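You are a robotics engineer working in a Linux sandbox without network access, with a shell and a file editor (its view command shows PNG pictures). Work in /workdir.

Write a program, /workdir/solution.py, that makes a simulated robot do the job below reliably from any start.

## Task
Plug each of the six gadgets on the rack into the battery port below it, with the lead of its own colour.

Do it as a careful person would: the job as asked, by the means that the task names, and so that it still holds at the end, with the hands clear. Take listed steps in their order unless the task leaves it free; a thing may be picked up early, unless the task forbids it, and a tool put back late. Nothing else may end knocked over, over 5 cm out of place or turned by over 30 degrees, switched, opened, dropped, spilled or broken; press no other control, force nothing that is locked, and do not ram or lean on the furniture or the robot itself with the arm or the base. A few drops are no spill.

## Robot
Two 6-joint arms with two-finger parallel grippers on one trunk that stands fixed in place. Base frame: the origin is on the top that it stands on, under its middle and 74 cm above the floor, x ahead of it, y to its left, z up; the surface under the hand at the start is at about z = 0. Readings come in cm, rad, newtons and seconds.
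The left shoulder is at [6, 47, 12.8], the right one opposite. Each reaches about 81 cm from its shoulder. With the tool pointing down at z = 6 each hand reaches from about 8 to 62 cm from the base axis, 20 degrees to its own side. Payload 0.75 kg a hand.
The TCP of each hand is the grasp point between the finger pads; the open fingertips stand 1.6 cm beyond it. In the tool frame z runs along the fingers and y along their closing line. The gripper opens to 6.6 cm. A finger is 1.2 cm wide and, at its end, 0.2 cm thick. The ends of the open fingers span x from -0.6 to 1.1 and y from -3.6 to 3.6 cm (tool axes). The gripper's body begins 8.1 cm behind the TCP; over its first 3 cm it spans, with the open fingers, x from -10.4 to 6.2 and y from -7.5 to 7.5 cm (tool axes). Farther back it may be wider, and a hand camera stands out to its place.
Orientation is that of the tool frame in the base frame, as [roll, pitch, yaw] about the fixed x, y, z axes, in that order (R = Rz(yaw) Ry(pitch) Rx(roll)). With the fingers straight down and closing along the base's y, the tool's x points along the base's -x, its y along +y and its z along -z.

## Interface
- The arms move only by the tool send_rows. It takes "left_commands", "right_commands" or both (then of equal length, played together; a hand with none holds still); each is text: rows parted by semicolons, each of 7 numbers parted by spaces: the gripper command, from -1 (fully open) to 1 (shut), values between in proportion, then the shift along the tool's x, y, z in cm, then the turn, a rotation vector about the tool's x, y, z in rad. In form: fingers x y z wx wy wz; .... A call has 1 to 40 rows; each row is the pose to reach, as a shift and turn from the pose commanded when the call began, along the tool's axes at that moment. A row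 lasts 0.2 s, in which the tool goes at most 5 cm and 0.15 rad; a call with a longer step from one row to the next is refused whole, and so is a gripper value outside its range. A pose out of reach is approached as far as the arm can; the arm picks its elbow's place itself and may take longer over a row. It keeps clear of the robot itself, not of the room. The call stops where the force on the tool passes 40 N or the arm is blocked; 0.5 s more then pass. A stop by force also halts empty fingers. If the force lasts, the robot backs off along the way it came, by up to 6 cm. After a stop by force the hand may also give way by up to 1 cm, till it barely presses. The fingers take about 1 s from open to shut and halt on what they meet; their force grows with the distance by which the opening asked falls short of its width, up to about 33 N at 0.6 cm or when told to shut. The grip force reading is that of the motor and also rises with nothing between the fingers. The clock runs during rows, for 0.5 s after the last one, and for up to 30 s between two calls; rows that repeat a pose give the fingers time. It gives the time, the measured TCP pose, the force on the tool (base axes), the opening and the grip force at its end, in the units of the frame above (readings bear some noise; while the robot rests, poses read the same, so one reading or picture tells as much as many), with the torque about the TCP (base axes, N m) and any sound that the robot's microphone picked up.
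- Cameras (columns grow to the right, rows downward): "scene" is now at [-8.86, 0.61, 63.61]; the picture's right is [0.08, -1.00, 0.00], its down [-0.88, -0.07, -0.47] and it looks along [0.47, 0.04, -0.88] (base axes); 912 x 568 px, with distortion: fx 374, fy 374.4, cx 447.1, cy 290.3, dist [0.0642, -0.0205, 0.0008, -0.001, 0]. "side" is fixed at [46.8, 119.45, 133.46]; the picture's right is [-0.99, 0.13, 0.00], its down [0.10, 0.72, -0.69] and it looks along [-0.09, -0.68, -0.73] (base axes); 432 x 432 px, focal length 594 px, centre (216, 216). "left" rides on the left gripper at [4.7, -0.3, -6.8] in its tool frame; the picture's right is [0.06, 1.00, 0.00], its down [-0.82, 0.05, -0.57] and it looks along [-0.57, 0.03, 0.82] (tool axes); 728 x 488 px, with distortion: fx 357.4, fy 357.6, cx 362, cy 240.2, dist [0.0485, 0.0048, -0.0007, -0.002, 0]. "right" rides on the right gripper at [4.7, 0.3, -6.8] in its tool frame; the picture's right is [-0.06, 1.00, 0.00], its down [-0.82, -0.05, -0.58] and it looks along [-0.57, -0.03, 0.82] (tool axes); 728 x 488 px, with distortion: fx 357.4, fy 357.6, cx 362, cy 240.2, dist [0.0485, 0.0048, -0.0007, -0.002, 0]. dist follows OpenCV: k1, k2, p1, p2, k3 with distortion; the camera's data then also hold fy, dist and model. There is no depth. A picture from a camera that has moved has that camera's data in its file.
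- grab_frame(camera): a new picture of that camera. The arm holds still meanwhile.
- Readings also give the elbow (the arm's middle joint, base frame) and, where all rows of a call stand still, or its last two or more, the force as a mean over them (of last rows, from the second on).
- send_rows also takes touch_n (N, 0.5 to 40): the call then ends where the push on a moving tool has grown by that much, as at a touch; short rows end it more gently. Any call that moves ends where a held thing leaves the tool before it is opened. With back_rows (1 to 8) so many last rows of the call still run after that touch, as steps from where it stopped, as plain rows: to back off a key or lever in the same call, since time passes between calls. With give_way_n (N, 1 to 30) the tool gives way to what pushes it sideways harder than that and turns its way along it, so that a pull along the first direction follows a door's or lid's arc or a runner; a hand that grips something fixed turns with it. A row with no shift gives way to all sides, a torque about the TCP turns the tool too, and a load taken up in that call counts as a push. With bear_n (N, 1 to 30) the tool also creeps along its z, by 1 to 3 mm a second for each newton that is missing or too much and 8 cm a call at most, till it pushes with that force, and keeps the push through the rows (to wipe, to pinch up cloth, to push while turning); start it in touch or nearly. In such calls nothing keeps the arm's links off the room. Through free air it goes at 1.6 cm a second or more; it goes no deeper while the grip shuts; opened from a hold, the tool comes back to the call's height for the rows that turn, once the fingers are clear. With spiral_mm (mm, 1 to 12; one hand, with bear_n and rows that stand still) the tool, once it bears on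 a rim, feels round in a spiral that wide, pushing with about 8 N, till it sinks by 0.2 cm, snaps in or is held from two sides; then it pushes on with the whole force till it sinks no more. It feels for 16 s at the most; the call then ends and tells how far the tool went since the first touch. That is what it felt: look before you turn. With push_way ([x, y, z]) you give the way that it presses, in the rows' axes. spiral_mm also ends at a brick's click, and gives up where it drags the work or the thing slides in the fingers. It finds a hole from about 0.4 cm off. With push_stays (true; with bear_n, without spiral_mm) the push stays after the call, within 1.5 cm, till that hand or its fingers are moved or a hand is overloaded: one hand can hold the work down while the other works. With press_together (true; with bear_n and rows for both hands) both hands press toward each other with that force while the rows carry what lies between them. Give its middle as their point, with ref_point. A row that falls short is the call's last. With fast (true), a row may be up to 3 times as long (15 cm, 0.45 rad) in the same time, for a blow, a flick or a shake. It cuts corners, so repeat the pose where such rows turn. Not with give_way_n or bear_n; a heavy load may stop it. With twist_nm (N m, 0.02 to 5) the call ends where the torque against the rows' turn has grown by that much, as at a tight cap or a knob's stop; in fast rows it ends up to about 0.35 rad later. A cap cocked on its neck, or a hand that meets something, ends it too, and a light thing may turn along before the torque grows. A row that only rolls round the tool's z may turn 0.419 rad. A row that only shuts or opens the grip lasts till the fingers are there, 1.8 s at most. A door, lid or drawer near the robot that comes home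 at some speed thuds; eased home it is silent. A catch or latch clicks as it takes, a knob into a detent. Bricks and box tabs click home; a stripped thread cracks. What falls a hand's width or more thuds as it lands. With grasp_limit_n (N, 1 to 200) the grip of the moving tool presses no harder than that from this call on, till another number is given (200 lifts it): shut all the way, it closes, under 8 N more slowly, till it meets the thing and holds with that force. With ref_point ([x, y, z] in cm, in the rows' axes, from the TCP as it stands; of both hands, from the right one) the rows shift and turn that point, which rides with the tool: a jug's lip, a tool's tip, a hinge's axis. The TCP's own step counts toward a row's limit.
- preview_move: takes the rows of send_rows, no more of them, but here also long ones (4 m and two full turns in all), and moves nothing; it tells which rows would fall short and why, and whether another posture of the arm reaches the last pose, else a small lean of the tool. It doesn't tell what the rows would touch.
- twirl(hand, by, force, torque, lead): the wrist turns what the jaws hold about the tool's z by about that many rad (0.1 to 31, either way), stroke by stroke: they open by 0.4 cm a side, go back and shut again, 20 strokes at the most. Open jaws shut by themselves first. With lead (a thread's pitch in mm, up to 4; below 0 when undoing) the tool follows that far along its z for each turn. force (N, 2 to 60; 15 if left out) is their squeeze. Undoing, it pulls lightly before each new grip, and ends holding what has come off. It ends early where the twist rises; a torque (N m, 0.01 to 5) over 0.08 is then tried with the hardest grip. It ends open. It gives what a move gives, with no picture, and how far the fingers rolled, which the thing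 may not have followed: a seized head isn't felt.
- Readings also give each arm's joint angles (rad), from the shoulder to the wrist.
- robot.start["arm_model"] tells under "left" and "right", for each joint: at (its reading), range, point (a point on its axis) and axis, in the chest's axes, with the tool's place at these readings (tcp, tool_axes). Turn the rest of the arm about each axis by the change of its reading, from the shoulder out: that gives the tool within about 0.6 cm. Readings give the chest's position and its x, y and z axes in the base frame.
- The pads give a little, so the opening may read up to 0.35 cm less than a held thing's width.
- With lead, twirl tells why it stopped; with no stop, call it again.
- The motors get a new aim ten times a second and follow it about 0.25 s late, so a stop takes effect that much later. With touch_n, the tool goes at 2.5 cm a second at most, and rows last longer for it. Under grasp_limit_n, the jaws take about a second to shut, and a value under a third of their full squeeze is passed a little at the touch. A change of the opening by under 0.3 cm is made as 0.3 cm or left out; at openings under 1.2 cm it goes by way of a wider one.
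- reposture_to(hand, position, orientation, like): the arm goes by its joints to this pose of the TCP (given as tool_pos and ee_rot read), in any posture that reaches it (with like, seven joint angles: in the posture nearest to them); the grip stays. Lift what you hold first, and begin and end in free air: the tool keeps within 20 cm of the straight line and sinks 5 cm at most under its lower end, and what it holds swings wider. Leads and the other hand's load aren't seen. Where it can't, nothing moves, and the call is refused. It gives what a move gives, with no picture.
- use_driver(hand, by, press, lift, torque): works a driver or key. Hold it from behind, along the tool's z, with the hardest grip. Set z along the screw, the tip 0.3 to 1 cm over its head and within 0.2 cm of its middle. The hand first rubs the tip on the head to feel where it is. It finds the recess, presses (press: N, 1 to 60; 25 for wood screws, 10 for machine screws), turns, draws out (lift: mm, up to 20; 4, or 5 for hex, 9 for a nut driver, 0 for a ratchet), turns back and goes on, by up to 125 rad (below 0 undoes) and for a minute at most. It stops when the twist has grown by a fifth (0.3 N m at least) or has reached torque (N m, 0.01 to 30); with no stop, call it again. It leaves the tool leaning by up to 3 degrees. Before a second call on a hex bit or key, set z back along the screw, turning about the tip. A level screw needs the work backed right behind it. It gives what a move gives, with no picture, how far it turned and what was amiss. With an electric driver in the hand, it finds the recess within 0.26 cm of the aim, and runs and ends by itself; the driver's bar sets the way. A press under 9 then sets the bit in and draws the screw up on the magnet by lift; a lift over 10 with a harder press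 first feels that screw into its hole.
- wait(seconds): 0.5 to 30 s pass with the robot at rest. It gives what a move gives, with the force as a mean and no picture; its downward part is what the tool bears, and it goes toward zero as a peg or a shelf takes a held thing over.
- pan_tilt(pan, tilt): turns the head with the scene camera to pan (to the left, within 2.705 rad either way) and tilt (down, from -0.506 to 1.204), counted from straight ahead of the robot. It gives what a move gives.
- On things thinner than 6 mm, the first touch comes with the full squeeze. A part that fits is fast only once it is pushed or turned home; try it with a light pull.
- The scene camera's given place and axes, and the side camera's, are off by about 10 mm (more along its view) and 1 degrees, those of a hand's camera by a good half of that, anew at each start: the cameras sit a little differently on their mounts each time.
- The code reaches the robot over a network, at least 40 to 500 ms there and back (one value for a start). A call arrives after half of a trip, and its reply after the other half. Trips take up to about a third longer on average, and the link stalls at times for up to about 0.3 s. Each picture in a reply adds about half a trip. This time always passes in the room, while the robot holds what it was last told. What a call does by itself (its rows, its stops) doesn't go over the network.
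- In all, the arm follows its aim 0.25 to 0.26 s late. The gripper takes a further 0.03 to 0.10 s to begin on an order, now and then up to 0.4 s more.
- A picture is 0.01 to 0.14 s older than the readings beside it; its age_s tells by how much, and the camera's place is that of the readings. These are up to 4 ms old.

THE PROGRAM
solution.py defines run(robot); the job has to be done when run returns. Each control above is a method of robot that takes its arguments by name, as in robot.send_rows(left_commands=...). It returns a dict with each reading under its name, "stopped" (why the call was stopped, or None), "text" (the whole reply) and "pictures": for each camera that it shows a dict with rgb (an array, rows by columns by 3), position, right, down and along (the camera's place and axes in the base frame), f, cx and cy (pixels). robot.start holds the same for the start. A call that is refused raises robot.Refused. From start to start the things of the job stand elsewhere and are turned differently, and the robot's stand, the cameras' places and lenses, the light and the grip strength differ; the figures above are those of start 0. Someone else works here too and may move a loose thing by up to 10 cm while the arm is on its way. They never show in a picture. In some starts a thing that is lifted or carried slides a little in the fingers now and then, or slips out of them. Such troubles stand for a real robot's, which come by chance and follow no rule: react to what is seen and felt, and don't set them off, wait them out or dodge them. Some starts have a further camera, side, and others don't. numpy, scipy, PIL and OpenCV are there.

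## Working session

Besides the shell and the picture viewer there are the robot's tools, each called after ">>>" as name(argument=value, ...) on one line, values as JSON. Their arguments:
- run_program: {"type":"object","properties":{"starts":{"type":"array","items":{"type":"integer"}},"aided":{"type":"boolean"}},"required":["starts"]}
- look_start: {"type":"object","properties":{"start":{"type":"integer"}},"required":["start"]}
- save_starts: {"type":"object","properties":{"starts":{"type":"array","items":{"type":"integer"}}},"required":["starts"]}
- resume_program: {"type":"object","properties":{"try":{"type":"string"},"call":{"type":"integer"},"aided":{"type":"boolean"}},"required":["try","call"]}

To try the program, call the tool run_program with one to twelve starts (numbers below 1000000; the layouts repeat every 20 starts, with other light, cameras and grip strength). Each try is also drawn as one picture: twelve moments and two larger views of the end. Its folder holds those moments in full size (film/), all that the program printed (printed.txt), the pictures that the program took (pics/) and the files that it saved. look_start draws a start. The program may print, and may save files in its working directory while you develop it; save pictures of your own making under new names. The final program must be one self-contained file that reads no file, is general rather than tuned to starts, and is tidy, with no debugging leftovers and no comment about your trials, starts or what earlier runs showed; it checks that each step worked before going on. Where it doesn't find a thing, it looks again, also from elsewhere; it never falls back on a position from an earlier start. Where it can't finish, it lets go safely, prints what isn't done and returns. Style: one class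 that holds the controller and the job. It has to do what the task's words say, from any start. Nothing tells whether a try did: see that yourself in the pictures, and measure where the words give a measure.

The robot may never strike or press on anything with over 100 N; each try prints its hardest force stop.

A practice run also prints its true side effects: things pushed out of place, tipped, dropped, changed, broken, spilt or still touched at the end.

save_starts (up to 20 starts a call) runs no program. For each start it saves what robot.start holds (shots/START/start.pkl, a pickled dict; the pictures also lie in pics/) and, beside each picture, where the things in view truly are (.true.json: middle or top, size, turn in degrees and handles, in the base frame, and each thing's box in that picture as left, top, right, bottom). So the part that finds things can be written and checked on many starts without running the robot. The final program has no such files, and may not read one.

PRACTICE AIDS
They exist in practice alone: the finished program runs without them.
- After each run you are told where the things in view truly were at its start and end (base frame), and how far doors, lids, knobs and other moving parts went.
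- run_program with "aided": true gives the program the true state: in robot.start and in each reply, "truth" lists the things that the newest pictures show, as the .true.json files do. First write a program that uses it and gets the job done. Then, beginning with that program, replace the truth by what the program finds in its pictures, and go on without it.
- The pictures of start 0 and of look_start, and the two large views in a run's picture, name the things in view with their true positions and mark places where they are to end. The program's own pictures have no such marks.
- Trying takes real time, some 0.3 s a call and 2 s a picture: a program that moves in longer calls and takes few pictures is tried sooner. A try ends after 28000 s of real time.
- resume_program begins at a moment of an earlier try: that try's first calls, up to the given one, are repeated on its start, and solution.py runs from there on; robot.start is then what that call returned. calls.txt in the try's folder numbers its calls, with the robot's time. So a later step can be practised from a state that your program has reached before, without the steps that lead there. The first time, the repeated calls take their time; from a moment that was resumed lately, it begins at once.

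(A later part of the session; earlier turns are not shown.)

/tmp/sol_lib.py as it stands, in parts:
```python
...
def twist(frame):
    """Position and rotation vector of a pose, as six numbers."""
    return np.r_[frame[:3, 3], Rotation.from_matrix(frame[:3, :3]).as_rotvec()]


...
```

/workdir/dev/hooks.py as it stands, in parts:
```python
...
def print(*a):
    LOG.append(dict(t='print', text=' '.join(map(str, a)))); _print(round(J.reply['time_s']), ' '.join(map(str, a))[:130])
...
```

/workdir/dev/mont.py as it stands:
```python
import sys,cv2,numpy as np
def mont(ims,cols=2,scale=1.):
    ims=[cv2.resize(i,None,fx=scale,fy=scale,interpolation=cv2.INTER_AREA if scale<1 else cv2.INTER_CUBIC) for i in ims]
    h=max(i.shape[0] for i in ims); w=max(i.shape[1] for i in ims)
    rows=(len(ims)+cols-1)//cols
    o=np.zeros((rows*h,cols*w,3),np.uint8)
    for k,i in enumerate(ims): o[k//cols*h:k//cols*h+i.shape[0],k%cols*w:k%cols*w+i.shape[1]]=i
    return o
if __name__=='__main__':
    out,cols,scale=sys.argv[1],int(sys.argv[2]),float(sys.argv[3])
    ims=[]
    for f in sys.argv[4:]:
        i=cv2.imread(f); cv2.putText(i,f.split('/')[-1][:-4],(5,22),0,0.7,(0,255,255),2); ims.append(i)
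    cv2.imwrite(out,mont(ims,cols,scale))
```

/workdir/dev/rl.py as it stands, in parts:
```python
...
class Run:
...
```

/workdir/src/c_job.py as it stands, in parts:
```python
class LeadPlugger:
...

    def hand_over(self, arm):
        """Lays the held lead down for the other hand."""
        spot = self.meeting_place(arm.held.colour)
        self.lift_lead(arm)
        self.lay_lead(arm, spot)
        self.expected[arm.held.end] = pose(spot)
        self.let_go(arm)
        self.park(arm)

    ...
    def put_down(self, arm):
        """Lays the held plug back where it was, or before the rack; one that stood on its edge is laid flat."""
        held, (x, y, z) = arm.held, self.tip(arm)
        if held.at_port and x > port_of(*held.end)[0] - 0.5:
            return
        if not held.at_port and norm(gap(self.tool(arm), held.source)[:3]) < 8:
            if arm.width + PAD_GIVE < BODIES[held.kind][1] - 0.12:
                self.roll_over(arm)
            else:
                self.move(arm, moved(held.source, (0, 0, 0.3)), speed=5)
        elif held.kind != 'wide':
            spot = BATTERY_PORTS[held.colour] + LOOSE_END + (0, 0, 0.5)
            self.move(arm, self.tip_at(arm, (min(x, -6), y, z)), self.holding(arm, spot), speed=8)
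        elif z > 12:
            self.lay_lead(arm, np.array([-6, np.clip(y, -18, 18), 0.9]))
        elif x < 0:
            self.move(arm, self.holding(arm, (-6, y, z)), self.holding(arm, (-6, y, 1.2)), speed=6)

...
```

```bash
cd /workdir && cat src/a_geo.py src/b_see.py
```

```text
"""Connects six gadgets on a rack to the battery ports below them, each with the lead of its own colour.

Lengths are in cm. The rack frame has its origin on the table under the middle of the battery's face, with x into
the rack, y to the left and z up. A plug's frame sits in the middle of its body, with x toward its tip and z across
its flat sides.
"""
import re
from contextlib import suppress
from itertools import product
from types import SimpleNamespace

import cv2
import numpy as np
from scipy.spatial.transform import Rotation

inv = np.linalg.inv
norm = np.linalg.norm
#CONSTANTS


# ---------------------------------------------------------------------------------------------------- geometry

def pose(xyz=(0, 0, 0), rotvec=(0, 0, 0)):
    """4 x 4 pose from a position and a rotation vector."""
    out = np.eye(4)
    out[:3, :3] = cv2.Rodrigues(np.array(rotvec, float))[0]
    out[:3, 3] = xyz
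    return out


def twist(frame):
    """Position and rotation vector of a pose, as six numbers."""
    return np.r_[frame[:3, 3], Rotation.from_matrix(frame[:3, :3]).as_rotvec()]


def gap(start, end):
    """Shift and turn, in the outer axes, that lead from one pose to another."""
    return np.r_[end[:3, 3] - start[:3, 3], twist(end @ inv(start))[3:]]


def moved(frame, shift=(0, 0, 0), turn=(0, 0, 0)):
    """The pose shifted, and turned about its own origin, in the outer axes."""
    out = pose(rotvec=turn) @ frame
    out[:3, 3] = frame[:3, 3] + shift
    return out


def carry(frame, points):
    return np.asarray(points, float) @ frame[:3, :3].T + frame[:3, 3]


def heading(frame):
    return np.arctan2(frame[1, 0], frame[0, 0])


def hand_pose(xyz, yaw=0.0, tilt=0.0):
    """Tool pose with the fingers down and the camera behind them; tilt swings the fingers forward."""
    return pose(xyz, (0, 0, yaw)) @ pose(rotvec=(0, np.pi - tilt, 0))


def solve(misfit, x, spread, tolerances=(30, 10, 4, 2, 2)):
    """Robust Gauss-Newton fit of x, which is expected to lie within spread of zero."""
    x = np.array(x, float)
    prior = np.diag(1 / np.square(spread))
    for tolerance in tolerances:
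        r = misfit(x)
        slope = np.stack([(misfit(x + step) - r).ravel() / 1e-5 for step in np.eye(len(x)) * 1e-5], 1)
        weight = np.repeat(1 / (1 + np.mean(r.reshape(len(r), -1) ** 2, 1) / tolerance ** 2), r.size // len(r))
        x -= np.linalg.solve(slope.T * weight @ slope + prior, slope.T @ (weight * r.ravel()) + prior @ x)
    return x


# -------------------------------------------------------------------------------------------------- kinematics

def make_chain(model, chest):
    """The six moving joints of an arm, in the base frame."""
    joints = [i for i, (low, high) in enumerate(model['range']) if high > low]
    at, limits, points, axes = (np.array(model[key], float)[joints] for key in ('at', 'range', 'point', 'axis'))
    tool = pose(np.add(model['tcp'], chest), Rotation.from_matrix(np.transpose(model['tool_axes'])).as_rotvec())
    return SimpleNamespace(joints=joints, at=at, limits=limits, points=points + chest, tool=tool,
                           axes=axes / norm(axes, axis=1, keepdims=True))


def forward(chain, q, with_jacobian=False):
    frame, axes, points = np.eye(4), [], []
    for axis, point, angle in zip(chain.axes, chain.points, q - chain.at):
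        axes.append(frame[:3, :3] @ axis)
        points.append(carry(frame, point))
        step = pose(rotvec=axis * angle)
        step[:3, 3] = point - step[:3, :3] @ point
        frame = frame @ step
    tool = frame @ chain.tool
    return (tool, np.c_[np.cross(axes, tool[:3, 3] - points), axes].T) if with_jacobian else tool


def inverse(chain, goal, q):
    """Joint angles near q that give the pose; None where there are none."""
    for _ in range(40):
        tool, jacobian = forward(chain, q, True)
        step = np.linalg.lstsq(jacobian, gap(tool, goal), rcond=None)[0]
        q = q + step / max(1, np.abs(step).max() / 0.3)
        if np.abs(step).max() < 1e-4:
            return q
    return None


def softness(chain, q):
    """What has to be added to the joints' aims against gravity, and what more either way against friction."""
    sag = SAG * forward(chain, q, True)[1][2]
    return sag, FRICTION + LOAD_FRICTION * np.abs(sag)


# ----------------------------------------------------------------------------------------------------- cameras

def make_view(picture):
    axes = np.c_[picture['right'], picture['down'], picture['along']]
    given = pose(picture['position'], Rotation.from_matrix(axes).as_rotvec())
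    return SimpleNamespace(rgb=np.ascontiguousarray(picture['rgb'], np.float32), given=given, pose=given, wood=WOOD,
                           f=np.array([picture['f'], picture.get('fy', picture['f'])]),
                           centre=np.array([picture['cx'], picture['cy']]),
                           dist=np.array(picture.get('dist', np.zeros(5)), float))


def project(view, points, camera=None):
    """Pixels of points, given in the frame in which the camera has its pose."""
    q = carry(inv(view.pose if camera is None else camera), points)
    x, y = np.moveaxis(np.clip(q[..., :2] / np.maximum(q[..., 2:], 1e-3), -1.6, 1.6), -1, 0)
    k1, k2, p1, p2, k3 = view.dist
    r = x * x + y * y
    s = 1 + r * (k1 + r * (k2 + r * k3))
    return np.stack([x * s + 2 * p1 * x * y + p2 * (r + 2 * x * x),
                     y * s + 2 * p2 * x * y + p1 * (r + 2 * y * y)], -1) * view.f + view.centre


def sample(image, pixels):
    """Image values at a 2-D array of pixels; zero outside the picture."""
    return cv2.remap(image, pixels.astype(np.float32), None, cv2.INTER_LINEAR)


def inside(view, pixels, margin=1):
    return np.all((pixels >= margin) & (pixels <= np.array(view.rgb.shape[1::-1]) - 1 - margin), -1)


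def peak_offset(before, peak, after):
    return 0.5 * (before - after) / (before - 2 * peak + after - 1e-9)


def chroma(rgb):
    level = np.log(rgb + 15)
    return level[..., :2] - level[..., 1:]


def likeness(rgb, colour, wood):
    """How far colours lie on the way from that of the table (0) to the named one (1)."""
    way = HUES[colour] - WOOD
    off = (chroma(rgb) - wood) / (way @ way)
    along = off @ way
    return np.minimum(along, 3 - along) - np.abs(off @ (-way[1], way[0]))


def colour_map(view, colour):
    """For each pixel, from 0 to 1, whether it shows the named colour."""
    rgb = cv2.GaussianBlur(view.rgb, (0, 0), 0.8)
    share = np.clip(likeness(rgb, colour, view.wood) * 4 - 1, 0, 1)
    if colour == 'white':
        share *= np.clip((rgb[..., 1] - 25) / 20, 0, 1)
    return share.astype(np.float32)


# ------------------------------------------------------------------------------------------------------- plugs

def rest_height(plug):
    """Height at which a plug is likely to lie: on a mat beside the rack, or else on the bare table."""
    return 1.2 if abs(plug[1, 3]) > RACK_HALF_WIDTH + 1 else 0.6


def spot_plugs(view, colour, middle, reach, count=4):
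    """Likely plugs of a colour that lie level, within reach (x, y) of a point and off the rack, best first."""
    cell = 0.2
    xs, ys = (np.arange(-r - 5, r + 5, cell) + m for r, m in zip(reach, middle))
    grid = np.stack(np.meshgrid(xs, ys, middle[2], indexing='ij'), -1)[:, :, 0]
    plan = sample(colour_map(view, colour), project(view, grid))
    x, y = np.mgrid[-22:23, -22:23] * cell
    yaws = np.arange(-18, 18) * np.pi / 18
    scores = []
    for yaw in yaws:
        along, across = x * np.cos(yaw) + y * np.sin(yaw), np.abs(y * np.cos(yaw) - x * np.sin(yaw))
        body = (np.abs(along) < 1.3) * (across < 0.65) * (0.1 + across)
        sides = (np.abs(along) < 2.2) & (np.abs(across - 1.6) < 0.3)
        cord = (np.abs(along + 2.5) < 0.6) & (across < 0.3)
        ahead = (np.abs(along - 2.7) < 0.6) & (across < 0.5)
        kernel = sum(weight * part / part.sum() for weight, part in ((1, body), (-1, sides), (0.3, cord), (-0.3, ahead)))
        scores.append(cv2.filter2D(plan, -1, kernel, borderType=cv2.BORDER_CONSTANT))
    best, which = np.max(scores, 0), np.argmax(scores, 0)
    best[np.any(np.abs(grid - middle)[..., :2] > reach, -1)] = 0
    sights = view.pose[:3, 3] - grid
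    for rise in (0, 4, 8):
        passing = grid + sights * rise / sights[..., 2:]
        best[(passing[..., 0] > -3.5) & (np.abs(passing[..., 1]) < RACK_HALF_WIDTH - 2)] = 0
    found = []
    while len(found) < count and best.max() > 0.35:
        at = np.unravel_index(best.argmax(), best.shape)
        found.append(SimpleNamespace(pose=pose(grid[at], (0, 0, yaws[which[at]])), score=best[at]))
        best[norm(grid - grid[at], axis=-1) < 3.5] = 0
    return found


def plug_outline(size, eye, pale):
    """Points on the outline of a plug's body seen from the eye, with outward and lengthwise directions.

    A pale body looks like its metal tip, so of its front only the shoulders are given.
    """
    half = np.array(size) / 2 - EDGE_RADIUS
    rows = []
    for axis, signs in product(range(3), product((-1, 1), repeat=2)):
        corner = np.insert(signs, axis, 0)
        if np.sum(corner * eye > half) != 1:
            continue
        way, pieces = np.eye(3)[axis], int(half[axis] / (0.13, 0.08, 0.13)[axis])
        for place in (np.arange(pieces) + 0.5) / pieces * 2 - 1:
            point = (corner + way * place) * half
            out = np.cross(way, point - eye)
            out *= np.sign(out @ corner) / norm(out)
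            shoulder = pale and corner[0] > 0 and axis == 1
            if shoulder:
                point[1] = np.copysign(half[1] + 0.02, place)
            rows.append((point + out * EDGE_RADIUS, out, way * (0.3 if shoulder else 1)))
    points, outward, lengthwise = np.moveaxis(rows, 1, 0)
    sleeve = np.outer(-size[0] / 2 - np.arange(0, 2, 0.2), (1, 0, 0)) - eye
    sights = (points - eye) / norm(points - eye, axis=1, keepdims=True)
    free = norm(np.cross(sights[:, None], sleeve), axis=-1).min(1) > 0.4
    return points[free], outward[free], lengthwise[free]


def plug_edges(view, colour, plug, outline, span, surely_there=False):
    """How far outside each outline point the plug's colour ends, and how plainly.

    A white plug may stand against the pale battery, so where it surely is, any change in brightness counts.
    """
    points, outward, lengthwise = (part[:, None, None] for part in outline)
    step, window = 0.01, 18
    offsets = np.arange(-round(span / step) - window, round(span / step) + window + 1) * step
    strips = points + outward * offsets[:, None] + lengthwise * np.linspace(-0.1, 0.1, 5)[:, None, None]
    pixels = project(view, carry(plug, strips))
    profile = sample(view.rgb, pixels.reshape(-1, len(offsets), 2)).reshape(*strips.shape).mean(1)
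    profile = cv2.GaussianBlur(profile, (13, 1), 2)
    share = np.clip(likeness(profile, colour, view.wood) * 2, 0, 1)
    if colour == 'white':
        blue = profile[..., 2]
        share = np.clip(blue / max(1, np.percentile(blue[:, :window], 70)) * 1.4, 0, 1) * (1 + share) / 2
    total = np.cumsum(share, 1)
    drop = (2 * total[:, window:-window] - total[:, :-2 * window] - total[:, 2 * window:]) / window
    if colour == 'white' and surely_there:
        ratio = (profile[:, window + 6:6 - window] + 15) / (profile[:, window - 6:-6 - window] + 15)
        drop = np.maximum(drop, np.minimum(0.7, norm(np.log(ratio), axis=-1) * 2.4))
    change = norm(np.gradient(np.sqrt(profile + 15), axis=1), axis=-1)[:, window:-window]
    best = np.argmax(np.maximum(drop, 0) ** 2 * change, 1)
    plain = drop[np.arange(len(best)), best] * inside(view, pixels).all((1, 2))
    return offsets[window + best], plain


def fit_outline(view, colour, kind, start, spread, spans=(0.6, 0.3, 0.12), surely_there=False):
    """Pose of a plug within the spread of the start pose, and the share of its outline that the picture bears out."""
    def placed(x):
        return start @ pose(x[:3], x[3:])

    def misfit(x):
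        return np.sum((project(view, carry(placed(x), points)) - seen) * normals, 1) / 0.03

    x = np.zeros(6)
    for span in spans:
        plug = placed(x)
        outline = plug_outline(BODIES[kind], carry(inv(plug), view.pose[:3, 3]), colour == 'white')
        offsets, plain = plug_edges(view, colour, plug, outline, span, surely_there)
        points, outward, lengthwise, offsets = (part[plain > 0.2] for part in (*outline, offsets))
        if len(points) < 8:
            return start, 0.0
        edge = points + outward * offsets[:, None]
        seen, out, along = (project(view, carry(plug, edge + 0.01 * way)) for way in (0, outward, lengthwise))
        normals = (along - seen)[:, ::-1] * (1, -1)
        normals *= 0.01 / np.sum(normals * (out - seen), 1, keepdims=True)
        x = solve(misfit, x, spread, (span * 25, span * 12, span * 12))
    return placed(x), np.sum(1 / (1 + (misfit(x) / 2.5) ** 2)) / len(plain)


def fit_plug(view, colour, kind, start, spread):
    """Like fit_outline, but goes on from each result for as long as that fits plainly better."""
    best = fit_outline(view, colour, kind, start, spread)
    while 0.4 < best[1] < 0.9:
        again = fit_outline(view, colour, kind, best[0], spread)
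        if again[1] < best[1] + 0.015:
            break
        best = again
    return best
```

```bash
cd /workdir && cat src/b_rack.py; for f in build hooks full inject; do echo "--- $f"; cat dev/$f.py; done
```

```text
# ------------------------------------------------------------------------------------------ rack and fingertips

def port_of(colour, kind):
    return (BATTERY_PORTS if kind == 'wide' else GADGET_PORTS)[colour]


def face_grid(half_width, half_height):
    """Offsets from a point of the rack's front to the cells of an upright picture around it."""
    y, z = np.meshgrid(*(-np.arange(-half, half + 1) * FACE_CELL for half in (half_width, half_height)))
    return np.stack([0 * y, y, z], -1)


def make_marks():
    """The ports and numerals on the rack's front, each with a picture of how it looks."""
    def port(kind):
        half = np.array(PORT_SIZES[kind]) / 2
        offsets = np.abs(face_grid(*np.round((half + 0.27) / FACE_CELL))[..., 1:])
        outside = norm(offsets, axis=-1) - half[0] if kind == 'round' else np.max(offsets - half, -1)
        return np.clip(outside / FACE_CELL + 0.5, 0, 1).astype(np.float32)

    marks = []
    for colour, strokes in zip(HUES, NUMERALS):
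        numeral = cv2.polylines(np.ones((111, 123), np.float32), [np.array(strokes) * (1, -1) + (61, 55)], False, 0, 16)
        marks += [SimpleNamespace(at=GADGET_PORTS[colour], look=port(GADGET_PLUGS[colour]), colour=colour),
                  SimpleNamespace(at=BATTERY_PORTS[colour], look=port('wide'), colour=None),
                  SimpleNamespace(at=BATTERY_PORTS[colour] + (0, 0, NUMERAL_RISE), colour=None,
                                  look=cv2.resize(numeral, (41, 37), interpolation=cv2.INTER_AREA))]
    return marks


MARKS = make_marks()


def contrast_weights(colour):
    """Weights of red, green and blue that set a colour off from what is darker or greyer."""
    red_green, green_blue = HUES[colour]
    rgb = np.exp(np.float32([red_green + green_blue, green_blue, 0]))
    return rgb / rgb.mean() - np.float32(0.85)


def match_mark(view, mark, span):
    """The point, within span of a mark and in its plane, at which it shows best, and how well it matches there."""
    pixels = project(view, mark.at + np.diag((0, FACE_CELL, FACE_CELL)))
    far = span > 3
    if not inside(view, pixels[0], 5) or far and mark.colour in (None, 'white'):
        return mark.at, 0
    blur = 1 / np.maximum(norm(pixels[1:] - pixels[0], axis=1), 0.05)
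    look = cv2.GaussianBlur(mark.look, (0, 0), blur[0], sigmaY=blur[1], borderType=cv2.BORDER_REPLICATE)
    k = int(span / FACE_CELL)
    face = sample(view.rgb, project(view, mark.at + face_grid(look.shape[1] // 2 + k, look.shape[0] // 2 + k)))
    match = cv2.matchTemplate(face @ contrast_weights(mark.colour or 'white'), look, cv2.TM_CCOEFF_NORMED)
    if far:
        around = sample(colour_map(view, mark.colour), project(view, mark.at + face_grid(k, k)))
        match *= cv2.blur(around, (70, 30)) > 0.5
    i, j = np.unravel_index(match.argmax(), match.shape)
    if not (0 < i < 2 * k and 0 < j < 2 * k):
        return mark.at, 0
    shift = (0, j - k + peak_offset(*match[i, j - 1:j + 2]), i - k + peak_offset(*match[i - 1:i + 2, j]))
    return mark.at - np.array(shift) * FACE_CELL, match[i, j]


def sight_rack(view, spans, spread=(1.5, 1.5, 1.5, 0.07, 0.07, 0.07), least=0.75):
    """Corrects the view's pose by the rack's marks. Gives the marks that agree and their pixels."""
    def misfit(x):
        return (project(view, points, start @ pose(x[:3], x[3:])) - pixels) / 0.5

    start, x = view.pose, np.zeros(6)
    for span in spans:
        found = [(mark.at, *match_mark(view, mark, span)) for mark in MARKS]
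        found = [(point, project(view, seen)) for point, seen, match in found if match > least]
        if not found:
            return np.zeros((0, 3)), np.zeros((0, 2))
        points, pixels = (np.array(part) for part in zip(*found))
        x = solve(misfit, x, spread, (100, 30, 10, 4, 2, 2))
        view.pose = start @ pose(x[:3], x[3:])
    agree = norm(misfit(x), axis=1) < 4
    return points[agree], pixels[agree]


def sight_port(view, port):
    """Where a port shows from close by; where the picture is not plain, its place on the rack."""
    eye = view.pose[:3, 3]
    seen, match = match_mark(view, min(MARKS, key=lambda mark: norm(mark.at - port)), 0.6)
    if match < 0.7:
        return port
    height = np.clip(seen[2], port[2] - 0.1, port[2] + 0.05)
    return eye + (seen - eye) * (height - eye[2]) / (seen[2] - eye[2])


def search_table(score, start, stages):
    """The pose on the table, near the start (x, y, yaw), with the best score.

    The score is told how to place points at all poses of a stage, which is a count and a size of steps.
    """
    def place(points):
        x, y, z = np.transpose(points)
        cos, sin = np.cos(tries[:, 2:]), np.sin(tries[:, 2:])
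        return np.stack([tries[:, :1] + cos * x - sin * y, tries[:, 1:2] + sin * x + cos * y, z + 0 * cos], -1)

    for counts, steps in stages:
        tries = start + np.array(list(product(*(range(-n, n + 1) for n in counts)))) * steps
        start = tries[np.argmax(score(place))]
    return pose((*start[:2], 0), (0, 0, start[2]))


def spot_rack(view):
    """Rough pose of the rack in the base frame, from the row of coloured gadgets."""
    def score(place):
        return sum(sample(share, project(view, place(rows[:, :3]), view.given)) @ rows[:, 3] for rows, share in probes)

    probes = []
    for colour, (x, y, z) in GADGET_PORTS.items():
        if colour != 'white':
            half, top = 1.6 if colour == 'orange' else 2.8, 2 * z - 7.5
            rows = [(x + deep, y + off, top, 1) for deep in (0.3, 2.8, 5.3) for off in (-half, 0, half)]
            rows += [(x, y + off, 7.9, 1) for off in (-half, half)]
            rows += [(x, y + off, 6.7, -0.5) for off in (-half, 0, half)]
            rows += [(x + 1.3, y + off, top, -0.5) for off in (-half - 1.3, half + 1.3)]
            probes.append((np.array(rows), cv2.GaussianBlur(colour_map(view, colour), (0, 0), 1.5)))
    return search_table(score, (33, 0, 0), (((12, 16, 6), (1.5, 1.5, 0.06)), ((5, 5, 4), (0.3, 0.3, 0.015))))


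def rack_shift(first, later, known):
    """How the rack has moved between two pictures from the same place, in its frame at the first.

    The known shift is kept unless another one fits plainly better.
    """
    def score(place):
        return np.mean(1 / (1 + np.sum((sample(now, project(first, place(points))) - looks) ** 2, -1) / 0.08), 1)

    section = (0, 1.8), (0, 5), (1.5, LEDGE_HEIGHT), (3.7, 8), (5.5, 8.8), (10, 8.8), (15, 8.8)
    points = np.array([(x, y, z) for x, z in section for y in np.arange(-21, 21, 0.7)])
    shift = known
    for counts, step in (((9, 9, 6), 1.2), ((4, 4, 4), 0.4), ((4, 4, 4), 0.1)):
        then, now = (np.log(cv2.GaussianBlur(view.rgb, (0, 0), 1 + 2 * step) + 30) for view in (first, later))
        looks = sample(then, project(first, points[None]))
        shift = search_table(score, twist(shift)[[0, 1, 5]], [(counts, (step, step, step / 20))])
    new, old = score(lambda points: np.array([carry(shift, points), carry(known, points)]))
    return shift if new > max(0.45, old + 0.04) else known


def shows_plugged(view, colour, kind):
    """Whether the plug's colour shows where its body stands out from its port."""
    top = port_of(colour, kind) + np.array([[(x, y, 0.6) for x in (-2.3, -1.9, -1.5) for y in (-0.25, 0, 0.25)]])
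    return sample(colour_map(view, colour), project(view, top)).mean() > 0.72


def table_colour(view):
    """How the bare table before the rack looks to this camera."""
    pixels = project(view, np.stack(np.meshgrid(np.arange(-16, -2, 0.5), np.arange(-20, 20, 0.5), 0), -1)[:, :, 0])
    rgb = sample(cv2.blur(view.rgb, (5, 5)), pixels)[inside(view, pixels)]
    hues = chroma(rgb[(rgb[:, 1] > 60) & (rgb[:, 0] < 240)])
    hues = hues[norm(hues - WOOD, axis=1) < 0.25]
    return np.median(hues, 0) if len(hues) > 20 else WOOD


def spot_fingertips(views, mount):
    """Pixels of the two open fingertips, which alone stay sharp in the mean of several pictures."""
    def fine(image):
        return image - cv2.GaussianBlur(image, (0, 0), 5)

    mean = np.log(np.mean([view.rgb.max(2) for view in views], 0) + 10)
    half, span, found = 40, 75, []
    for mirror in ((1, -1, 1), (1, 1, 1)):
        tip = project(views[0], FINGERTIP * mirror, mount)
        outline = (project(views[0], FINGER_OUTLINE * mirror, mount) - tip + half + 0.5) * 4 - 0.5
        look = cv2.fillPoly(np.ones((8 * half + 4,) * 2, np.float32), [np.round(outline).astype(np.int32)], 0)
        look = cv2.GaussianBlur(cv2.resize(look, None, fx=0.25, fy=0.25, interpolation=cv2.INTER_AREA), (0, 0), 1)
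        patch = cv2.getRectSubPix(mean, (2 * (half + span) + 1,) * 2, tuple(np.round(tip)))
        match = cv2.matchTemplate(fine(patch), fine(look), cv2.TM_CCOEFF_NORMED)
        i, j = np.add(np.unravel_index(match[1:-1, 1:-1].argmax(), (2 * span - 1,) * 2), 1)
        if match[i, j] < 0.35:
            raise RuntimeError('a fingertip does not show in its camera')
        found.append(np.round(tip) - span + (j + peak_offset(*match[i, j - 1:j + 2]),
                                             i + peak_offset(*match[i - 1:i + 2, j])))
    return np.array(found)
--- build
import sys,os
def source(*extra):
    d='/workdir/src/'
    s=open(d+'a_geo.py').read().replace('#CONSTANTS\n',open(d+'consts.py').read())
    for f in ('b_see.py','b_rack.py','c_job.py'):
        if os.path.exists(d+f): s+=open(d+f).read()
    for f in extra: s+='\n\n'+open(f).read()
    return s
if __name__=='__main__':
    open('/workdir/solution.py','w').write(source(*sys.argv[1:])); compile(source(*sys.argv[1:]),'solution.py','exec')
--- hooks
import pickle, time, traceback
np.set_printoptions(precision=2, suppress=True, linewidth=200)
LOG = []
_print = print
def print(*a):
    LOG.append(dict(t='print', text=' '.join(map(str, a)))); _print(round(J.reply['time_s']), ' '.join(map(str, a))[:130])
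_fit_plug = fit_outline
def fit_outline(v, colour, kind, start, spread, *a, **k):
    r = _fit_plug(v, colour, kind, start, spread, *a, **k)
    LOG.append(dict(t='fit', views=[(v.idx, v.pose, v.wood)], colour=colour, size=BODIES[kind], start=start, spread=spread, pose=r[0], share=r[1], by=[f.name for f in traceback.extract_stack()[:-1] if f.name[0] != '<' and f.name not in ('fit_plug', 'fit')][-1]))
    return r
class Logged(LeadPlugger):
    n = 0
    truth = {}
    def grab(self, camera):
        r = self.robot.grab_frame(camera=camera); v = make_view(r['pictures'][camera]); self.n += 1; v.idx = self.n
        self.truth = {t['name']: t for t in r.get('truth', [])}
        LOG.append(dict(t='pic', idx=self.n, cam=camera, pic={k: x for k, x in r['pictures'][camera].items() if k != 'rgb'}, truth=self.truth, keys=list(r), heard=r.get('heard'), time=self.reply['time_s'],
                        tools={a.name: self.tool(a) for a in self.arms}, q={a.name: a.q for a in self.arms}, width={a.name: a.width for a in self.arms}))
        return v
    def send(self, arm, aims, **o):
        q0, a0 = arm.q, arm.aim
        try: return super().send(arm, aims, **o)
        finally:
            LOG.append(dict(t='send', arm=arm.name, q0=q0, q=arm.q, aim0=a0, aims=aims[-4:], known=arm.aim_known, tool=self.tool(arm), o=o, held=arm.held and arm.held.pose,
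                            by=[f.name for f in traceback.extract_stack() if f.name not in ('send', 'move', 'press', 'set_fingers')][-1],
                            reply={k: x for k, x in self.reply.items() if k not in ('pictures', 'truth')}))
    def move(self, arm, *goals, **o):
        r = super().move(arm, *goals, **o)
        LOG[-1]['goal'] = goals[-1]
        return r
    def press(self, arm, goal, force=(0, 0, 0)):
        try: return super().press(arm, goal, force)
        finally: LOG[-1]['force'] = force[0] or min(force[2], 0) / 100; LOG[-1]['goal'] = goal
    def set_on(self, arm, port):
        LOG.append(dict(t='port', port=port)); return super().set_on(arm, port)
    def overview(self, *a):
        v = super().overview(*a); LOG.append(dict(t='over', idx=v.idx, pose=v.pose, rack=self.rack, wood=v.wood)); return v
    def connect(self, colour, kind):
        LOG.append(dict(t='step', colour=colour, kind=kind, time=self.reply['time_s'])); return super().connect(colour, kind)
    def survey(self, arm):
        super().survey(arm)
        e = self.calibrate(arm)
        LOG.append(dict(t='cal', arm=arm.name, rack=arm.rack, offsets=arm.offsets, mount=arm.mount, chain=arm.chain, wood=arm.wood, scene=self.rack, tips=arm.fingertips, given_mount=arm.given_mount,
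                        rms=e.std() * 1.5, errors=arm.errors, sightings=[(v.idx, v.q, p, u) for v, p, u in arm.sightings]))
    def save(self):
        pickle.dump(LOG, open('log.pkl', 'wb'))
--- full
def run(robot):
    global J
    J = Logged(robot)
    try: J.run()
    finally: J.save()
--- inject
class Dropper(Logged):
    rng = None; armed = None; count = 0
    def pick(self, arm, colour, kind, plug):
        super().pick(arm, colour, kind, plug)
        if self.rng is None:
            self.rng = np.random.default_rng(int(abs(self.robot.start['left_tool_pos'][1] * 100) + self.head.view.rgb.sum() % 1000) + SEED)
            cs = self.rng.permutation(list(HUES))
            self.todo = {(cs[0], 'wide'), (cs[1], 'wide'), (cs[2], GADGET_PLUGS[cs[2]])}
        self.armed = None
        if (colour, kind) in self.todo:
            self.todo.discard((colour, kind)); self.armed = self.rng.integers(10, 80) if kind == 'wide' else self.rng.integers(3, 13)
    def send(self, arm, aims, **o):
        if self.armed is not None and arm.held and not arm.held.at_port:
            if self.armed < len(aims):
                n, self.armed = self.armed, None
                super().send(arm, aims[:n + 1], **o); self.set_fingers(arm, 2.6); self.set_fingers(arm, 0); arm.aim_known = False
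                return f'DROP at {self.tool(arm)[:3, 3].round()}'
            self.armed -= len(aims)
        return super().send(arm, aims, **o)
SEED = 0
def run(robot):
    global J
    J = Dropper(robot)
    try: J.run()
    finally: J.save()
```

```bash
cd /workdir && sed -n 343,366p src/c_job.py; cat dev/ed.py; cat dev/tries.py; cat dev/pics.py; cat dev/calls.py; ls runs | tail -30; df -h /workdir | tail -1
```

```text
                                             carry(self.rack, BATTERY_PORTS[colour])[1] * arm.side))
            self.park(self.other(arm))
            plug = self.hover(arm, colour, kind, guess)
            if plug is not None:
                self.pick(arm, colour, kind, plug)
                return arm
        return None

    def hover(self, arm, colour, kind, guess):
        """Looks down on a place. Gives the pose of the plug if it lies there, or sticks in its port close by."""
        arm.opening = FULL_OPENING
        goal = hand_pose((*guess[:2, 3], 12.5), 0, -0.1) @ pose((1.5, 0, 0))
        self.move(arm, moved(goal, (0, 0, 3)), goal)
        self.resync(arm)
        view = self.look(arm)
        fits = [(None, 0.55), fit_outline(view, colour, kind, pose(port_of(colour, kind) - (1.7, 0, 0)), STUCK_SPREAD)]
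        for found in spot_plugs(view, colour, (*guess[:2, 3], rest_height(guess)), (12, 12), 5):
            plug, share = fit_plug(view, colour, kind, found.pose, LYING_SPREAD)
            if kind != 'wide' or share > fit_outline(view, colour, GADGET_PLUGS[colour], found.pose, LYING_SPREAD)[1]:
                fits.append((plug, share))
        return max(fits, key=lambda fit: fit[1])[0]

    def pick(self, arm, colour, kind, plug):
        """Takes hold of a plug after a second look from close by, and again if the grip proves too shallow."""
def sub(f,a,b):
    f='/workdir/src/'+f if '/' not in f else f
    s=open(f).read(); assert s.count(a)==1,(f,a[:60],s.count(a)); open(f,'w').write(s.replace(a,b))
def between(f,a,b,new):
    f='/workdir/src/'+f if '/' not in f else f
    s=open(f).read(); assert s.count(a)==1,(a,s.count(a)); i=s.index(a); k=s.index(b,i+1) if b else len(s); open(f,'w').write(s[:i]+new+s[k:])
from steps import *
for d in sorted(glob.glob('/workdir/runs/'+sys.argv[1])):
    R=Run(d)
    for s in steps(R):
        P=[l for l in s['L'] if l['t']=='send' and l['by'] in('insert','push_home')]
        st=[i for i,l in enumerate(P) if l.get('force')==3]
        if len(st)>1 or len(sys.argv)>2:
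            for i in st:
                o=f"{R.name} {s['colour']} {s['kind']} {P[i]['arm'][0]}: "+f(tipof(P[i-1],s))
                for l in P[i:]:
                    if not l.get('force'): break
                    o+=f" |{l['force']}: "+f(tipof(l,s) if l['force']<10 else tipof(l,s)[:1])+l['reply'].get('heard','')
                print(o)
from rl import *
ims=[]
for a in sys.argv[2:]:
    r,ids=a.split(':'); R=Run(r.replace('_','_start'))
    for i in ids.split(','):
        v=R.view(int(i)); im=v.rgb[:,:,::-1].astype(np.uint8)
        im=im[::-1,::-1].copy() if R.P[int(i)]['cam']!='scene' else cv2.resize(im[170:495,215:700],(728,488),interpolation=cv2.INTER_CUBIC)
        ims.append(label(im,f'{r} {i}',.7))
cv2.imwrite('/workdir/pics/h.png',mont(ims,3,float(sys.argv[1])))
from rl import *
R=Run(sys.argv[1]); t0,t1=float(sys.argv[2]),float(sys.argv[3]); t=0
f=lambda a,n=2:' '.join(f'{x:.{n}f}' for x in a)
for l in R.L:
    t=l.get('time',l.get('reply',{}).get('time_s',t))
    if l['t']=='step': st=l
    if not t0<=t<=t1: continue
    if l['t']=='pic': print('   pic',l['idx'],l['cam'])
    if l['t']=='step': print('STEP',l['colour'],l['kind'])
    if l['t']=='print': print('PRINT',l['text'][:300])
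    if l['t']=='over': print('   rack',f(twist(l['rack'])[[0,1,5]],3))
    if l['t']=='fit' and l['share']>.5 and l['spread']!=SLID_SPREAD: print('   fit',l['by'],l['size'][1:],f(twist(l['pose'])),'share %.2f'%l['share'])
    if l['t']=='send':
        r=l['reply'];h=l['arm']; p=l['tool'][:3,3]
        if l['by'] in('insert','push_home') and l['held'] is not None: p=carry(l['tool']@l['held'],(1.4+TIP_LENGTHS[st['kind']],0,0))-(BATTERY_PORTS if st['kind']=='wide' else GADGET_PORTS)[st['colour']]
        print(r['time_s'],h[0],l['by'],l.get('force',''),f(p),'| err '+f(gap(l['goal'],l['tool'])[:3]) if 'goal' in l and 'force' not in l else '','| F',f(r[h+'_contact_force'],0),'w',r[h+'_width'],l['q'] if len(sys.argv)>4 else '',r.get('heard',''),(r['stopped'] or '')[:70])
015_start53
015_start54
015_start56
016_start54
016_start60
016_start61
016_start62
016_start64
016_start66
016_start71
016_start72
016_start73
016_start75
016_start77
016_start78
017_start61
018_start61
019_start77
020_start80
020_start81
020_start82
020_start83
020_start85
020_start86
020_start87
020_start88
020_start89
020_start90
020_start91
020_start95
/dev/vda        252G  5.9G   76G   8% /
```

```bash
cd /workdir/dev && cat rl.py lib.py steps.py | head -70; cat > q1.py <<'E'
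from rl import *
import collections
cnt=collections.Counter(); P=[]
for d in sorted(glob.glob('/workdir/runs/01[456]*')+glob.glob('/workdir/runs/020*')):
    R=Run(d); by=collections.defaultdict(list); last=None; 
    for l in R.L:
        if l['t']=='send': last=l['by']
        if l['t']=='fit' and l['by']=='check_held' and last=='pick': by[l['views'][0][0],l['colour']].append(l['share'])
        if l['t']=='fit' and l['by']=='pick' and l['share']>.7 and l['pose'][0,3]>-3: P.append(l['pose'][:3,3])
    for k,v in by.items():
        cnt['n']+=1
        if max(v)<.72: print(R.name,k,np.round(v,2))
print(cnt); P=np.array(P); P[:,1]=abs(P[:,1]); print(np.percentile(P,[0,2,10,50,90,98,100],axis=0).round(1)); print(P[P[:,1]<27.5].round(1))
E
python3 q1.py
```

```text
from lib import *
import os
KIND={v:k for k,v in BODIES.items()}
class Run:
    def __init__(s,d):
        s.d=d=d if '/' in d else glob.glob(f'/workdir/runs/{d}')[0]; s.name=os.path.basename(d).replace('start','')
        s.L=pickle.load(open(d+'/log.pkl','rb')); s.P={l['idx']:l for l in s.L if l['t']=='pic'}
        s.files=sorted([f for f in glob.glob(d+'/pics/*.png')+glob.glob(d+'/pics/*.jpg') if not os.path.basename(f).startswith('000')],key=lambda f:int(os.path.basename(f).split('_')[0]))
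        s.cal={l['arm']:l for l in s.L if l['t']=='cal'}; s.fits=[l for l in s.L if l['t']=='fit']
    def view(s,idx,T=None,wood=None):
        f=f'{s.d}/v{idx:03d}.jpg'
        if not os.path.exists(f): f=s.files[idx-1]; assert s.P[idx]['cam'] in f
        v=make_view(dict(s.P[idx]['pic'],rgb=cv2.imread(f)[:,:,::-1])); v.idx=idx; c=s.P[idx]['cam']
        if c in s.cal: v.pose=s.P[idx]['tools'][c]@s.cal[c]['mount']; v.wood=s.cal[c]['wood']
        if T is not None: v.pose=T; v.wood=wood
        return v
def fitcrop(v,colour,size,T,text,half=75,zoom=2):
    o=plug_outline(size,carry(inv(T),v.pose[:3,3]),colour=='white'); off,pl=plug_edges(v,colour,T,o,.12)
    return label(crop(v,project(v,T[:3,3]),half,[(project(v,carry(T,o[0]+o[1]*off[:,None]))[pl>.2],(255,0,255)),(project(v,carry(T,o[0])),(255,255,0))],zoom),text)
import sys,pickle,time,json,glob; sys.path.insert(0,'/workdir/dev')
from build import source
from mont import mont
open('/tmp/sol_lib.py','w').write(source())
exec(compile(source(),'/tmp/sol_lib.py','exec'))
np.set_printoptions(precision=2,suppress=True,linewidth=200)
def crop(view,centre,half,pts=(),zoom=4,flip=True,gain=1):
    c=np.round(centre).astype(int)
    im=cv2.warpAffine(np.clip(view.rgb[:,:,::-1]*gain,0,255).astype(np.uint8),np.array([[zoom,0,(half-c[0])*zoom],[0,zoom,(half-c[1])*zoom]],float),(int(2*half*zoom),)*2,flags=cv2.INTER_CUBIC)
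    for P,col in pts:
        for p in np.reshape(P,(-1,2)): cv2.circle(im,tuple(np.round((p-c+half)*zoom).astype(int)),1,col,-1)
    return im[::-1,::-1].copy() if flip else im
def label(im,t,sc=.5):
    cv2.putText(im,t,(3,15),0,sc,(0,255,255),1); return im
from rl import *
f=lambda a,n=2:' '.join(f'{x:.{n}f}' for x in a)
def steps(R):
    S=[]
    for l in R.L:
        if l['t']=='step': S.append(dict(l,L=[]))
        elif S: S[-1]['L'].append(l)
    return S
def tipof(l,s): return carry(l['tool']@l['held'],(1.4+TIP_LENGTHS[s['kind']],0,0))-(BATTERY_PORTS if s['kind']=='wide' else GADGET_PORTS)[s['colour']]
if __name__=='__main__':
  for d in sorted(glob.glob('/workdir/runs/'+sys.argv[1])):
    R=Run(d); print(R.name,[(l['arm'][0],round(float(l['rms']),2)) for l in R.L if l['t']=='cal'])
    for s in steps(R):
        o=f"{s['time']:.0f} {s['colour'][:3]} {s['kind'][0]}"
        for l in s['L']:
            if l['t']=='fit' and l['by']=='pick':
                p=twist(l['pose']); o+=f" pick {p[0]:.1f} {p[1]-BATTERY_PORTS[s['colour']][1]*(s['kind']!='wide'):.1f} z{p[2]:.2f} a{p[5]:.2f} s{l['share']:.2f}"
            if l['t']=='fit' and l['by']=='check_held': o+=f" h{l['share']:.1f}"
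            if l['t']=='send' and l['reply'].get('heard'): o+=f" | {l['arm'][0]} {l['reply']['heard']} {l.get('force')} "+(f(tipof(l,s)) if l['held'] is not None else '')
            if l['t']=='print': o+=' !'+l['text'][-25:]
        print(o)
014_26 (64, 'white') [0.71]
014_31 (72, 'blue') [0.64]
015_44 (66, 'white') [0.7]
016_61 (67, 'white') [0.35 0.36]
Counter({'n': 433})
[[-2.6  3.4  0.6]
 [ 1.4 26.7  1. ]
 [ 7.3 28.   1. ]
 [12.4 34.7  1.2]
 [15.7 42.6  1.3]
 [20.  43.9  1.4]
 [21.6 45.4  3. ]]
[[ 7.7 27.1  1.2]
 [19.9 26.9  1.2]
 [ 9.6 26.7  1.2]
 [ 9.6 26.7  1.3]
 [ 9.7 26.3  1.1]
 [14.3 26.8  1.1]
 [10.2 26.7  1.4]
 [ 7.7 27.1  1.3]
 [ 7.7 27.1  1.3]
 [-1.8  3.4  3. ]
 [-1.8  3.4  3. ]
 [ 9.7 26.2  1.3]
 [19.7 26.8  1.2]
 [10.3 26.7  1.3]
 [ 9.7 26.7  1.2]
 [ 9.2 25.8  1.2]
 [ 7.8 27.1  1.3]
 [14.2 26.9  1.2]
 [11.4 26.9  1.1]
 [19.7 26.8  1.2]]
```

```bash
cd /workdir/dev && cat > q2.py <<'E'
from rl import *
for d in sorted(glob.glob('/workdir/runs/'+sys.argv[1])):
    R=Run(d); o=[]; t=0
    for l in R.L:
        t=l.get('time',l.get('reply',{}).get('time_s',t))
        if l['t']=='send' and l['by'] in('roll_over','lay_out','hand_over'): o.append(f"{t:.0f} {l['by'].upper()}")
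        if l['t']=='print': o.append(f"{t:.0f} "+l['text'][:64].replace(' plug',''))
    print(R.name,' | '.join(o))
E
python3 q2.py '020*'
```

```text
020_80 216 yellow wide: DROP at [ -4. -22.  44.] | 657 blue wide: DROP at [-6.  2. 32.] | 682 blue wide: stopped in row 16 (left hand): the force on the  | 715 blue wide: it is not to be seen | 734 red narrow: DROP at [-10.  10.  10.] | 774 red narrow: it or the rack gives way | 832 red narrow: it or the rack gives way | 916 orange wide: it or the rack gives way | 1078 blue wide: it is not to be seen | 1095 blue wide: it is not to be seen | 1113 blue wide: it is not to be seen | 1132 red narrow: it has moved | 1150 red narrow: it has moved | 1168 red narrow: it has moved | 1174 Notged in: red narrow, blue wide, blue narrow plu
020_81 325 green wide: DROP at [-5. 35. 43.] | 742 red narrow: DROP at [-9. 10. 10.] | 830 orange wide: DROP at [ 4. 31. 23.] | 962 All six gadgets areged in.
020_82 146 yellow round: DROP at [-14. -21.  10.] | 671 red wide: DROP at [-6.  7. 43.] | 871 orange wide: DROP at [-5. 16. 35.] | 886 orange wide: it is not to be seen | 902 orange wide: it is not to be seen | 920 orange wide: it is not to be seen | 934 orange wide: it is not to be seen | 950 orange wide: it is not to be seen | 955 Notged in: orange wide, orange round
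020_83 80 red wide: DROP at [  9. -34.  23.] | 459 green narrow: DROP at [-12. -13.  10.] | 759 orange wide: DROP at [ 8. 31. 23.] | 907 All six gadgets areged in.
020_85 92 red wide: DROP at [-10.   6.  26.] | 256 yellow round: DROP at [ -9. -19.  11.] | 732 orange wide: DROP at [ 5. 31. 40.] | 878 All six gadgets areged in.
020_86 95 red wide: DROP at [-13.   0.  16.] | 330 green wide: DROP at [-4. 37. 44.] | 618 blue wide: DROP at [15. 43.  3.] | 902 All six gadgets areged in.
020_87 94 red wide: DROP at [-13.   8.  13.] | 526 white narrow: DROP at [-6. -3. 10.] | 809 orange wide: DROP at [-8. 19.  7.] | 952 All six gadgets areged in.
020_88 200 yellow wide: DROP at [ -5. -20.  43.] | 660 blue narrow: DROP at [-3.  4. 10.] | 770 orange wide: DROP at [-10.  16.  24.] | 861 orange round: it has slid in the fingers | 930 All six gadgets areged in.
020_89 334 green narrow: DROP at [ -1. -10.   9.] | 351 green narrow: stopped in row 5 (right hand): the force on t | 638 red wide: DROP at [ -5. -19.  44.] | 650 red wide: it has moved | 663 red wide: it has moved | 692 orange wide: DROP at [-5. 25. 44.] | 719 orange wide: it has slid in the fingers | 1014 orange wide: it does not go in | 1036 red wide: it has moved | 1048 red wide: it has moved | 1060 red wide: it has moved | 1193 orange round: it or the rack gives way | 1224 orange round: it is not to be seen | 1241 orange round: it is not to be seen | 1245 Notged in: orange round, red wide, red narrow plu
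020_90 387 white wide: DROP at [ 11. -42.  23.] | 512 blue wide: DROP at [ 5. 42. 43.] | 771 red narrow: DROP at [-9. 10. 10.] | 950 All six gadgets areged in.
020_91 310 green narrow: DROP at [ -3. -10.  10.] | 528 blue wide: DROP at [ 7. 43. 39.] | 663 red wide: DROP at [ -5. -30.  44.] | 959 All six gadgets areged in.
020_95 242 green wide: DROP at [-12.   0.  21.] | 261 green wide: it is not to be seen | 278 green wide: it is not to be seen | 549 blue narrow: DROP at [-1.  4.  9.] | 616 red wide: stopped in row 13 (right hand): the held thing le | 797 orange wide: DROP at [-0. 31. 43.] | 962 green wide: the fingers shut to 1.19 cm on it | 965 ROLL_OVER | 985 green wide: stopped in row 5 (right hand): the force on the | 1007 green wide: stopped in row 4 (right hand): the force on the | 1012 Notged in: orange wide, orange round, red wide pl
```

```bash
cd /workdir/dev && python3 calls.py 020_start80 660 690 | cut -c1-170; echo ...; python3 calls.py 020_start80 738 776 | cut -c1-170;  echo ...; python3 calls.py 020_start80 880 918 | cut -c1-170
```

```text
661.7 l park  -6.81 47.51 24.30 | err 0.09 0.09 0.09 | F 0 0 2 w 2.81   
   pic 79 scene
   rack 34.588 0.749 -0.031
668.6 l hover  -8.47 -2.13 13.43 | err -0.18 0.07 0.78 | F 4 -8 2 w 6.6   
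   pic 80 left
   fit hover (1.7, 1.2) -12.17 1.07 0.30 0.04 -0.02 -1.29 share 0.51
   fit hover (1.7, 1.2) -12.15 1.10 0.12 0.04 -0.02 -1.28 share 0.57
   fit hover (1.7, 1.2) -12.14 1.12 -0.01 0.04 -0.03 -1.28 share 0.58
   fit hover (1.4, 1.2) -12.17 1.05 0.57 0.00 0.01 -1.39 share 0.85
   fit hover (1.7, 1.2) -6.81 -2.23 0.58 -0.01 0.00 -0.48 share 0.81
   fit hover (1.7, 1.2) -6.80 -2.23 0.56 -0.02 0.00 -0.48 share 0.80
672.1 l pick  -7.19 -1.95 3.95 | err 0.02 0.06 -0.02 | F -1 1 1 w 2.81   
   pic 81 left
   fit pick (1.7, 1.2) -6.87 -2.19 0.56 -0.01 0.02 -0.45 share 0.80
   fit pick (1.7, 1.2) -6.88 -2.19 0.57 -0.00 0.03 -0.45 share 0.81
674.1 l pick  -6.87 -2.05 2.27 | err 0.06 0.12 -0.22 | F -1 3 1 w 2.81   
675.2 l pick  -6.96 -2.21 1.99 | err -0.03 -0.04 -0.00 | F -3 7 0 w 2.81   
676.5 l pick  -6.95 -2.29 2.00  | F -2 4 2 w 1.58   
678.0 l pick  -7.24 -1.91 4.75 | err 0.24 0.11 -0.19 | F 0 -3 -5 w 1.62   
   pic 82 left
   fit fit (1.7, 1.2) -7.02 -2.01 3.23 -0.01 0.00 -0.46 share 0.71
   fit fit (1.7, 1.2) -7.01 -2.01 3.22 -0.01 -0.01 -0.46 share 0.72
682.2 l lift_lead  -8.85 -2.81 22.26  | F 2 -3 1 w 1.68  pop, thud stopped in row 16 (left hand): the force on the tool passed its limit 
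PRINT blue wide plug: stopped in row 16 (left hand): the force on the tool passed its limit at 40 N (the readings are from after the stop); the commanded pose is now the 
686.7 l lay_lead  -6.17 -5.48 44.07 | err 0.06 0.42 0.55 | F 4 -8 4 w 1.72   
...
740.2 l park  -2.82 46.62 24.10 | err -0.02 -0.03 -0.11 | F -4 -1 -4 w 2.81   
   pic 91 scene
   rack 29.112 1.618 -0.061
746.5 l hover  -10.73 7.81 12.59 | err -0.04 0.01 -0.06 | F -0 -0 3 w 6.6   
   pic 92 left
   fit hover (1.4, 1.2) -9.27 7.91 0.59 -0.03 0.01 -0.28 share 0.92
749.7 l pick  -9.69 7.99 4.04 | err 0.02 -0.05 0.06 | F 0 -2 2 w 2.44   
   pic 93 left
   fit pick (1.4, 1.2) -9.37 7.90 0.63 -0.02 0.02 -0.28 share 0.97
751.5 l pick  -9.31 8.00 2.57 | err 0.12 0.09 0.00 | F -0 -2 2 w 2.44   
752.8 l pick  -9.33 8.00 1.90 | err 0.10 0.09 -0.17 | F -1 2 2 w 2.44   
754.1 l pick  -9.35 7.99 1.89  | F -1 4 2 w 1.29   
755.6 l pick  -9.92 8.11 4.74 | err 0.01 -0.03 -0.09 | F 0 -0 -5 w 1.29   
   pic 94 left
   fit fit (1.4, 1.2) -9.84 8.08 3.44 0.01 0.04 -0.27 share 0.96
   fit fit (1.4, 1.2) -9.84 8.08 3.44 0.01 0.04 -0.27 share 0.96
758.9 l connect  -1.24 11.86 9.28 | err -0.00 -0.05 -0.02 | F -3 5 0 w 1.29   
   pic 95 scene
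   rack 29.112 1.618 -0.061
   pic 96 left
   fit fit (1.4, 1.2) -1.15 11.85 8.03 0.00 0.01 -0.00 share 0.87
   fit fit (1.4, 1.2) -1.14 11.85 8.03 0.00 0.01 -0.00 share 0.87
761.6 l set_on  0.46 11.94 9.10 | err -0.03 0.02 -0.02 | F -3 4 -0 w 1.29   
762.7 l set_on  0.99 11.83 9.12 | err 0.00 -0.08 0.00 | F -4 6 0 w 1.29   
763.8 l set_on  1.40 11.88 9.09 | err 0.06 -0.07 -0.02 | F -4 5 -1 w 1.29   
764.9 l set_on  1.61 11.89 9.10 | err -0.04 -0.07 -0.02 | F -4 5 -2 w 1.29   
767.2 l push_home 3 0.73 0.23 0.12  | F 2 -2 0 w 1.29   
769.9 l push_home 8 1.15 0.17 0.03  | F -11 4 -3 w 1.29   
771.4 l push_home 0.0 1.14 0.17 0.04  | F -1 3 -1 w 1.29   
773.9 l insert  -2.65 0.06 -0.13 | err -0.05 0.06 -0.00 | F 4 -7 -1 w 1.29   
PRINT red narrow plug: it or the rack gives way
...
881.2 l set_on  -2.75 18.36 4.63 | err 0.18 0.06 0.08 | F 3 -5 -2 w 1.62   
882.3 l set_on  -2.54 18.26 4.55 | err 0.03 -0.03 0.03 | F -4 6 1 w 1.62   
883.4 l set_on  -2.42 18.31 4.44 | err -0.15 -0.00 -0.08 | F -4 4 1 w 1.62   
885.9 l push_home 3 0.84 0.38 0.05  | F 1 -2 0 w 1.62   
888.8 l push_home 8 1.08 0.47 0.09  | F -13 5 -3 w 1.62   
893.5 r hold_rack  1.70 1.65 9.03 | err -0.29 0.03 0.09 | F -2 -2 3 w 0.4   
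895.2 r hold_rack  1.73 1.69 8.97 | err -0.26 0.07 1.54 | F -8 -13 24 w 0.36   
898.0 r hold_rack -0.24 1.68 1.69 8.96  | F 2 3 21 w 0.4   
901.0 r hold_rack -8 -2.63 1.68 5.19  | F 1 2 -0 w 0.4   
903.5 l push_home 12 1.09 0.45 0.09  | F -19 5 2 w 1.62   
905.9 l push_home 15 1.10 0.45 0.09  | F -22 6 0 w 1.62   
908.2 l push_home 18 1.68 0.61 0.20  | F -21 5 -4 w 1.58   
910.1 l push_home 0.0 1.68 0.64 0.21  | F -0 -1 -1 w 1.58   
912.8 r insert -0.24 -3.05 0.34 1.99  | F -0 -0 0 w 0.4   
915.5 l insert  -2.53 0.00 -0.00 | err 0.06 0.00 0.02 | F 4 -6 -1 w 1.58   
PRINT orange wide plug: it or the rack gives way
916.6 r let_go 0.0 -3.05 0.39 1.99  | F -1 -4 -2 w 0.4   
```

```bash
cd /workdir/dev && cat rackmove.py; cat > q3.py <<'E'
from rl import *
for n in sys.argv[1:]:
  R=Run(n); last=None
  for l in R.L:
    if l['t']=='over':
        T=R.P[l['idx']]['truth']
        k=[x for x in T if 'batt' in x or 'rack' in x]
        s=str(twist(l['rack'])[[0,1,5]]*(1,1,57.3))+str([(x,T[x].get('middle',T[x].get('top')),T[x].get('turn')) for x in k[:2]])
        if s!=last: print(l['idx'],s)
        last=s
E
python3 q3.py 020_start80 020_start95 | cut -c1-220
```

```text
import sys; sys.path.insert(0,'/workdir/dev')
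from rl import *
for d in sorted(glob.glob('/workdir/runs/'+sys.argv[1])):
    R=Run(d); first=None; step=None; out=[]; last=np.zeros(3)
    for l in R.L:
        if l['t']=='step': prev=step; step=l['colour'][0]+l['kind'][0]; fresh=True
        if l['t']=='port': fresh=False
        if l['t']=='over':
            if first is None: first=l['rack']
            t=twist(inv(first)@l['rack'])[[0,1,5]]*(1,1,57.3)
            if np.abs(t-last).max()>.3: out.append(f'{prev if fresh else step}:{t.round(1).tolist()}'); last=t
    print(R.name,first[:2,3].round(1),round(heading(first)*57.3,1),' '.join(out))
18 [34.59  0.75 -1.76][]
83 [29.11  1.62 -3.48][]
115 [30.12  1.89 -5.77][]
18 [ 29.71 -10.24  -4.61][]
```

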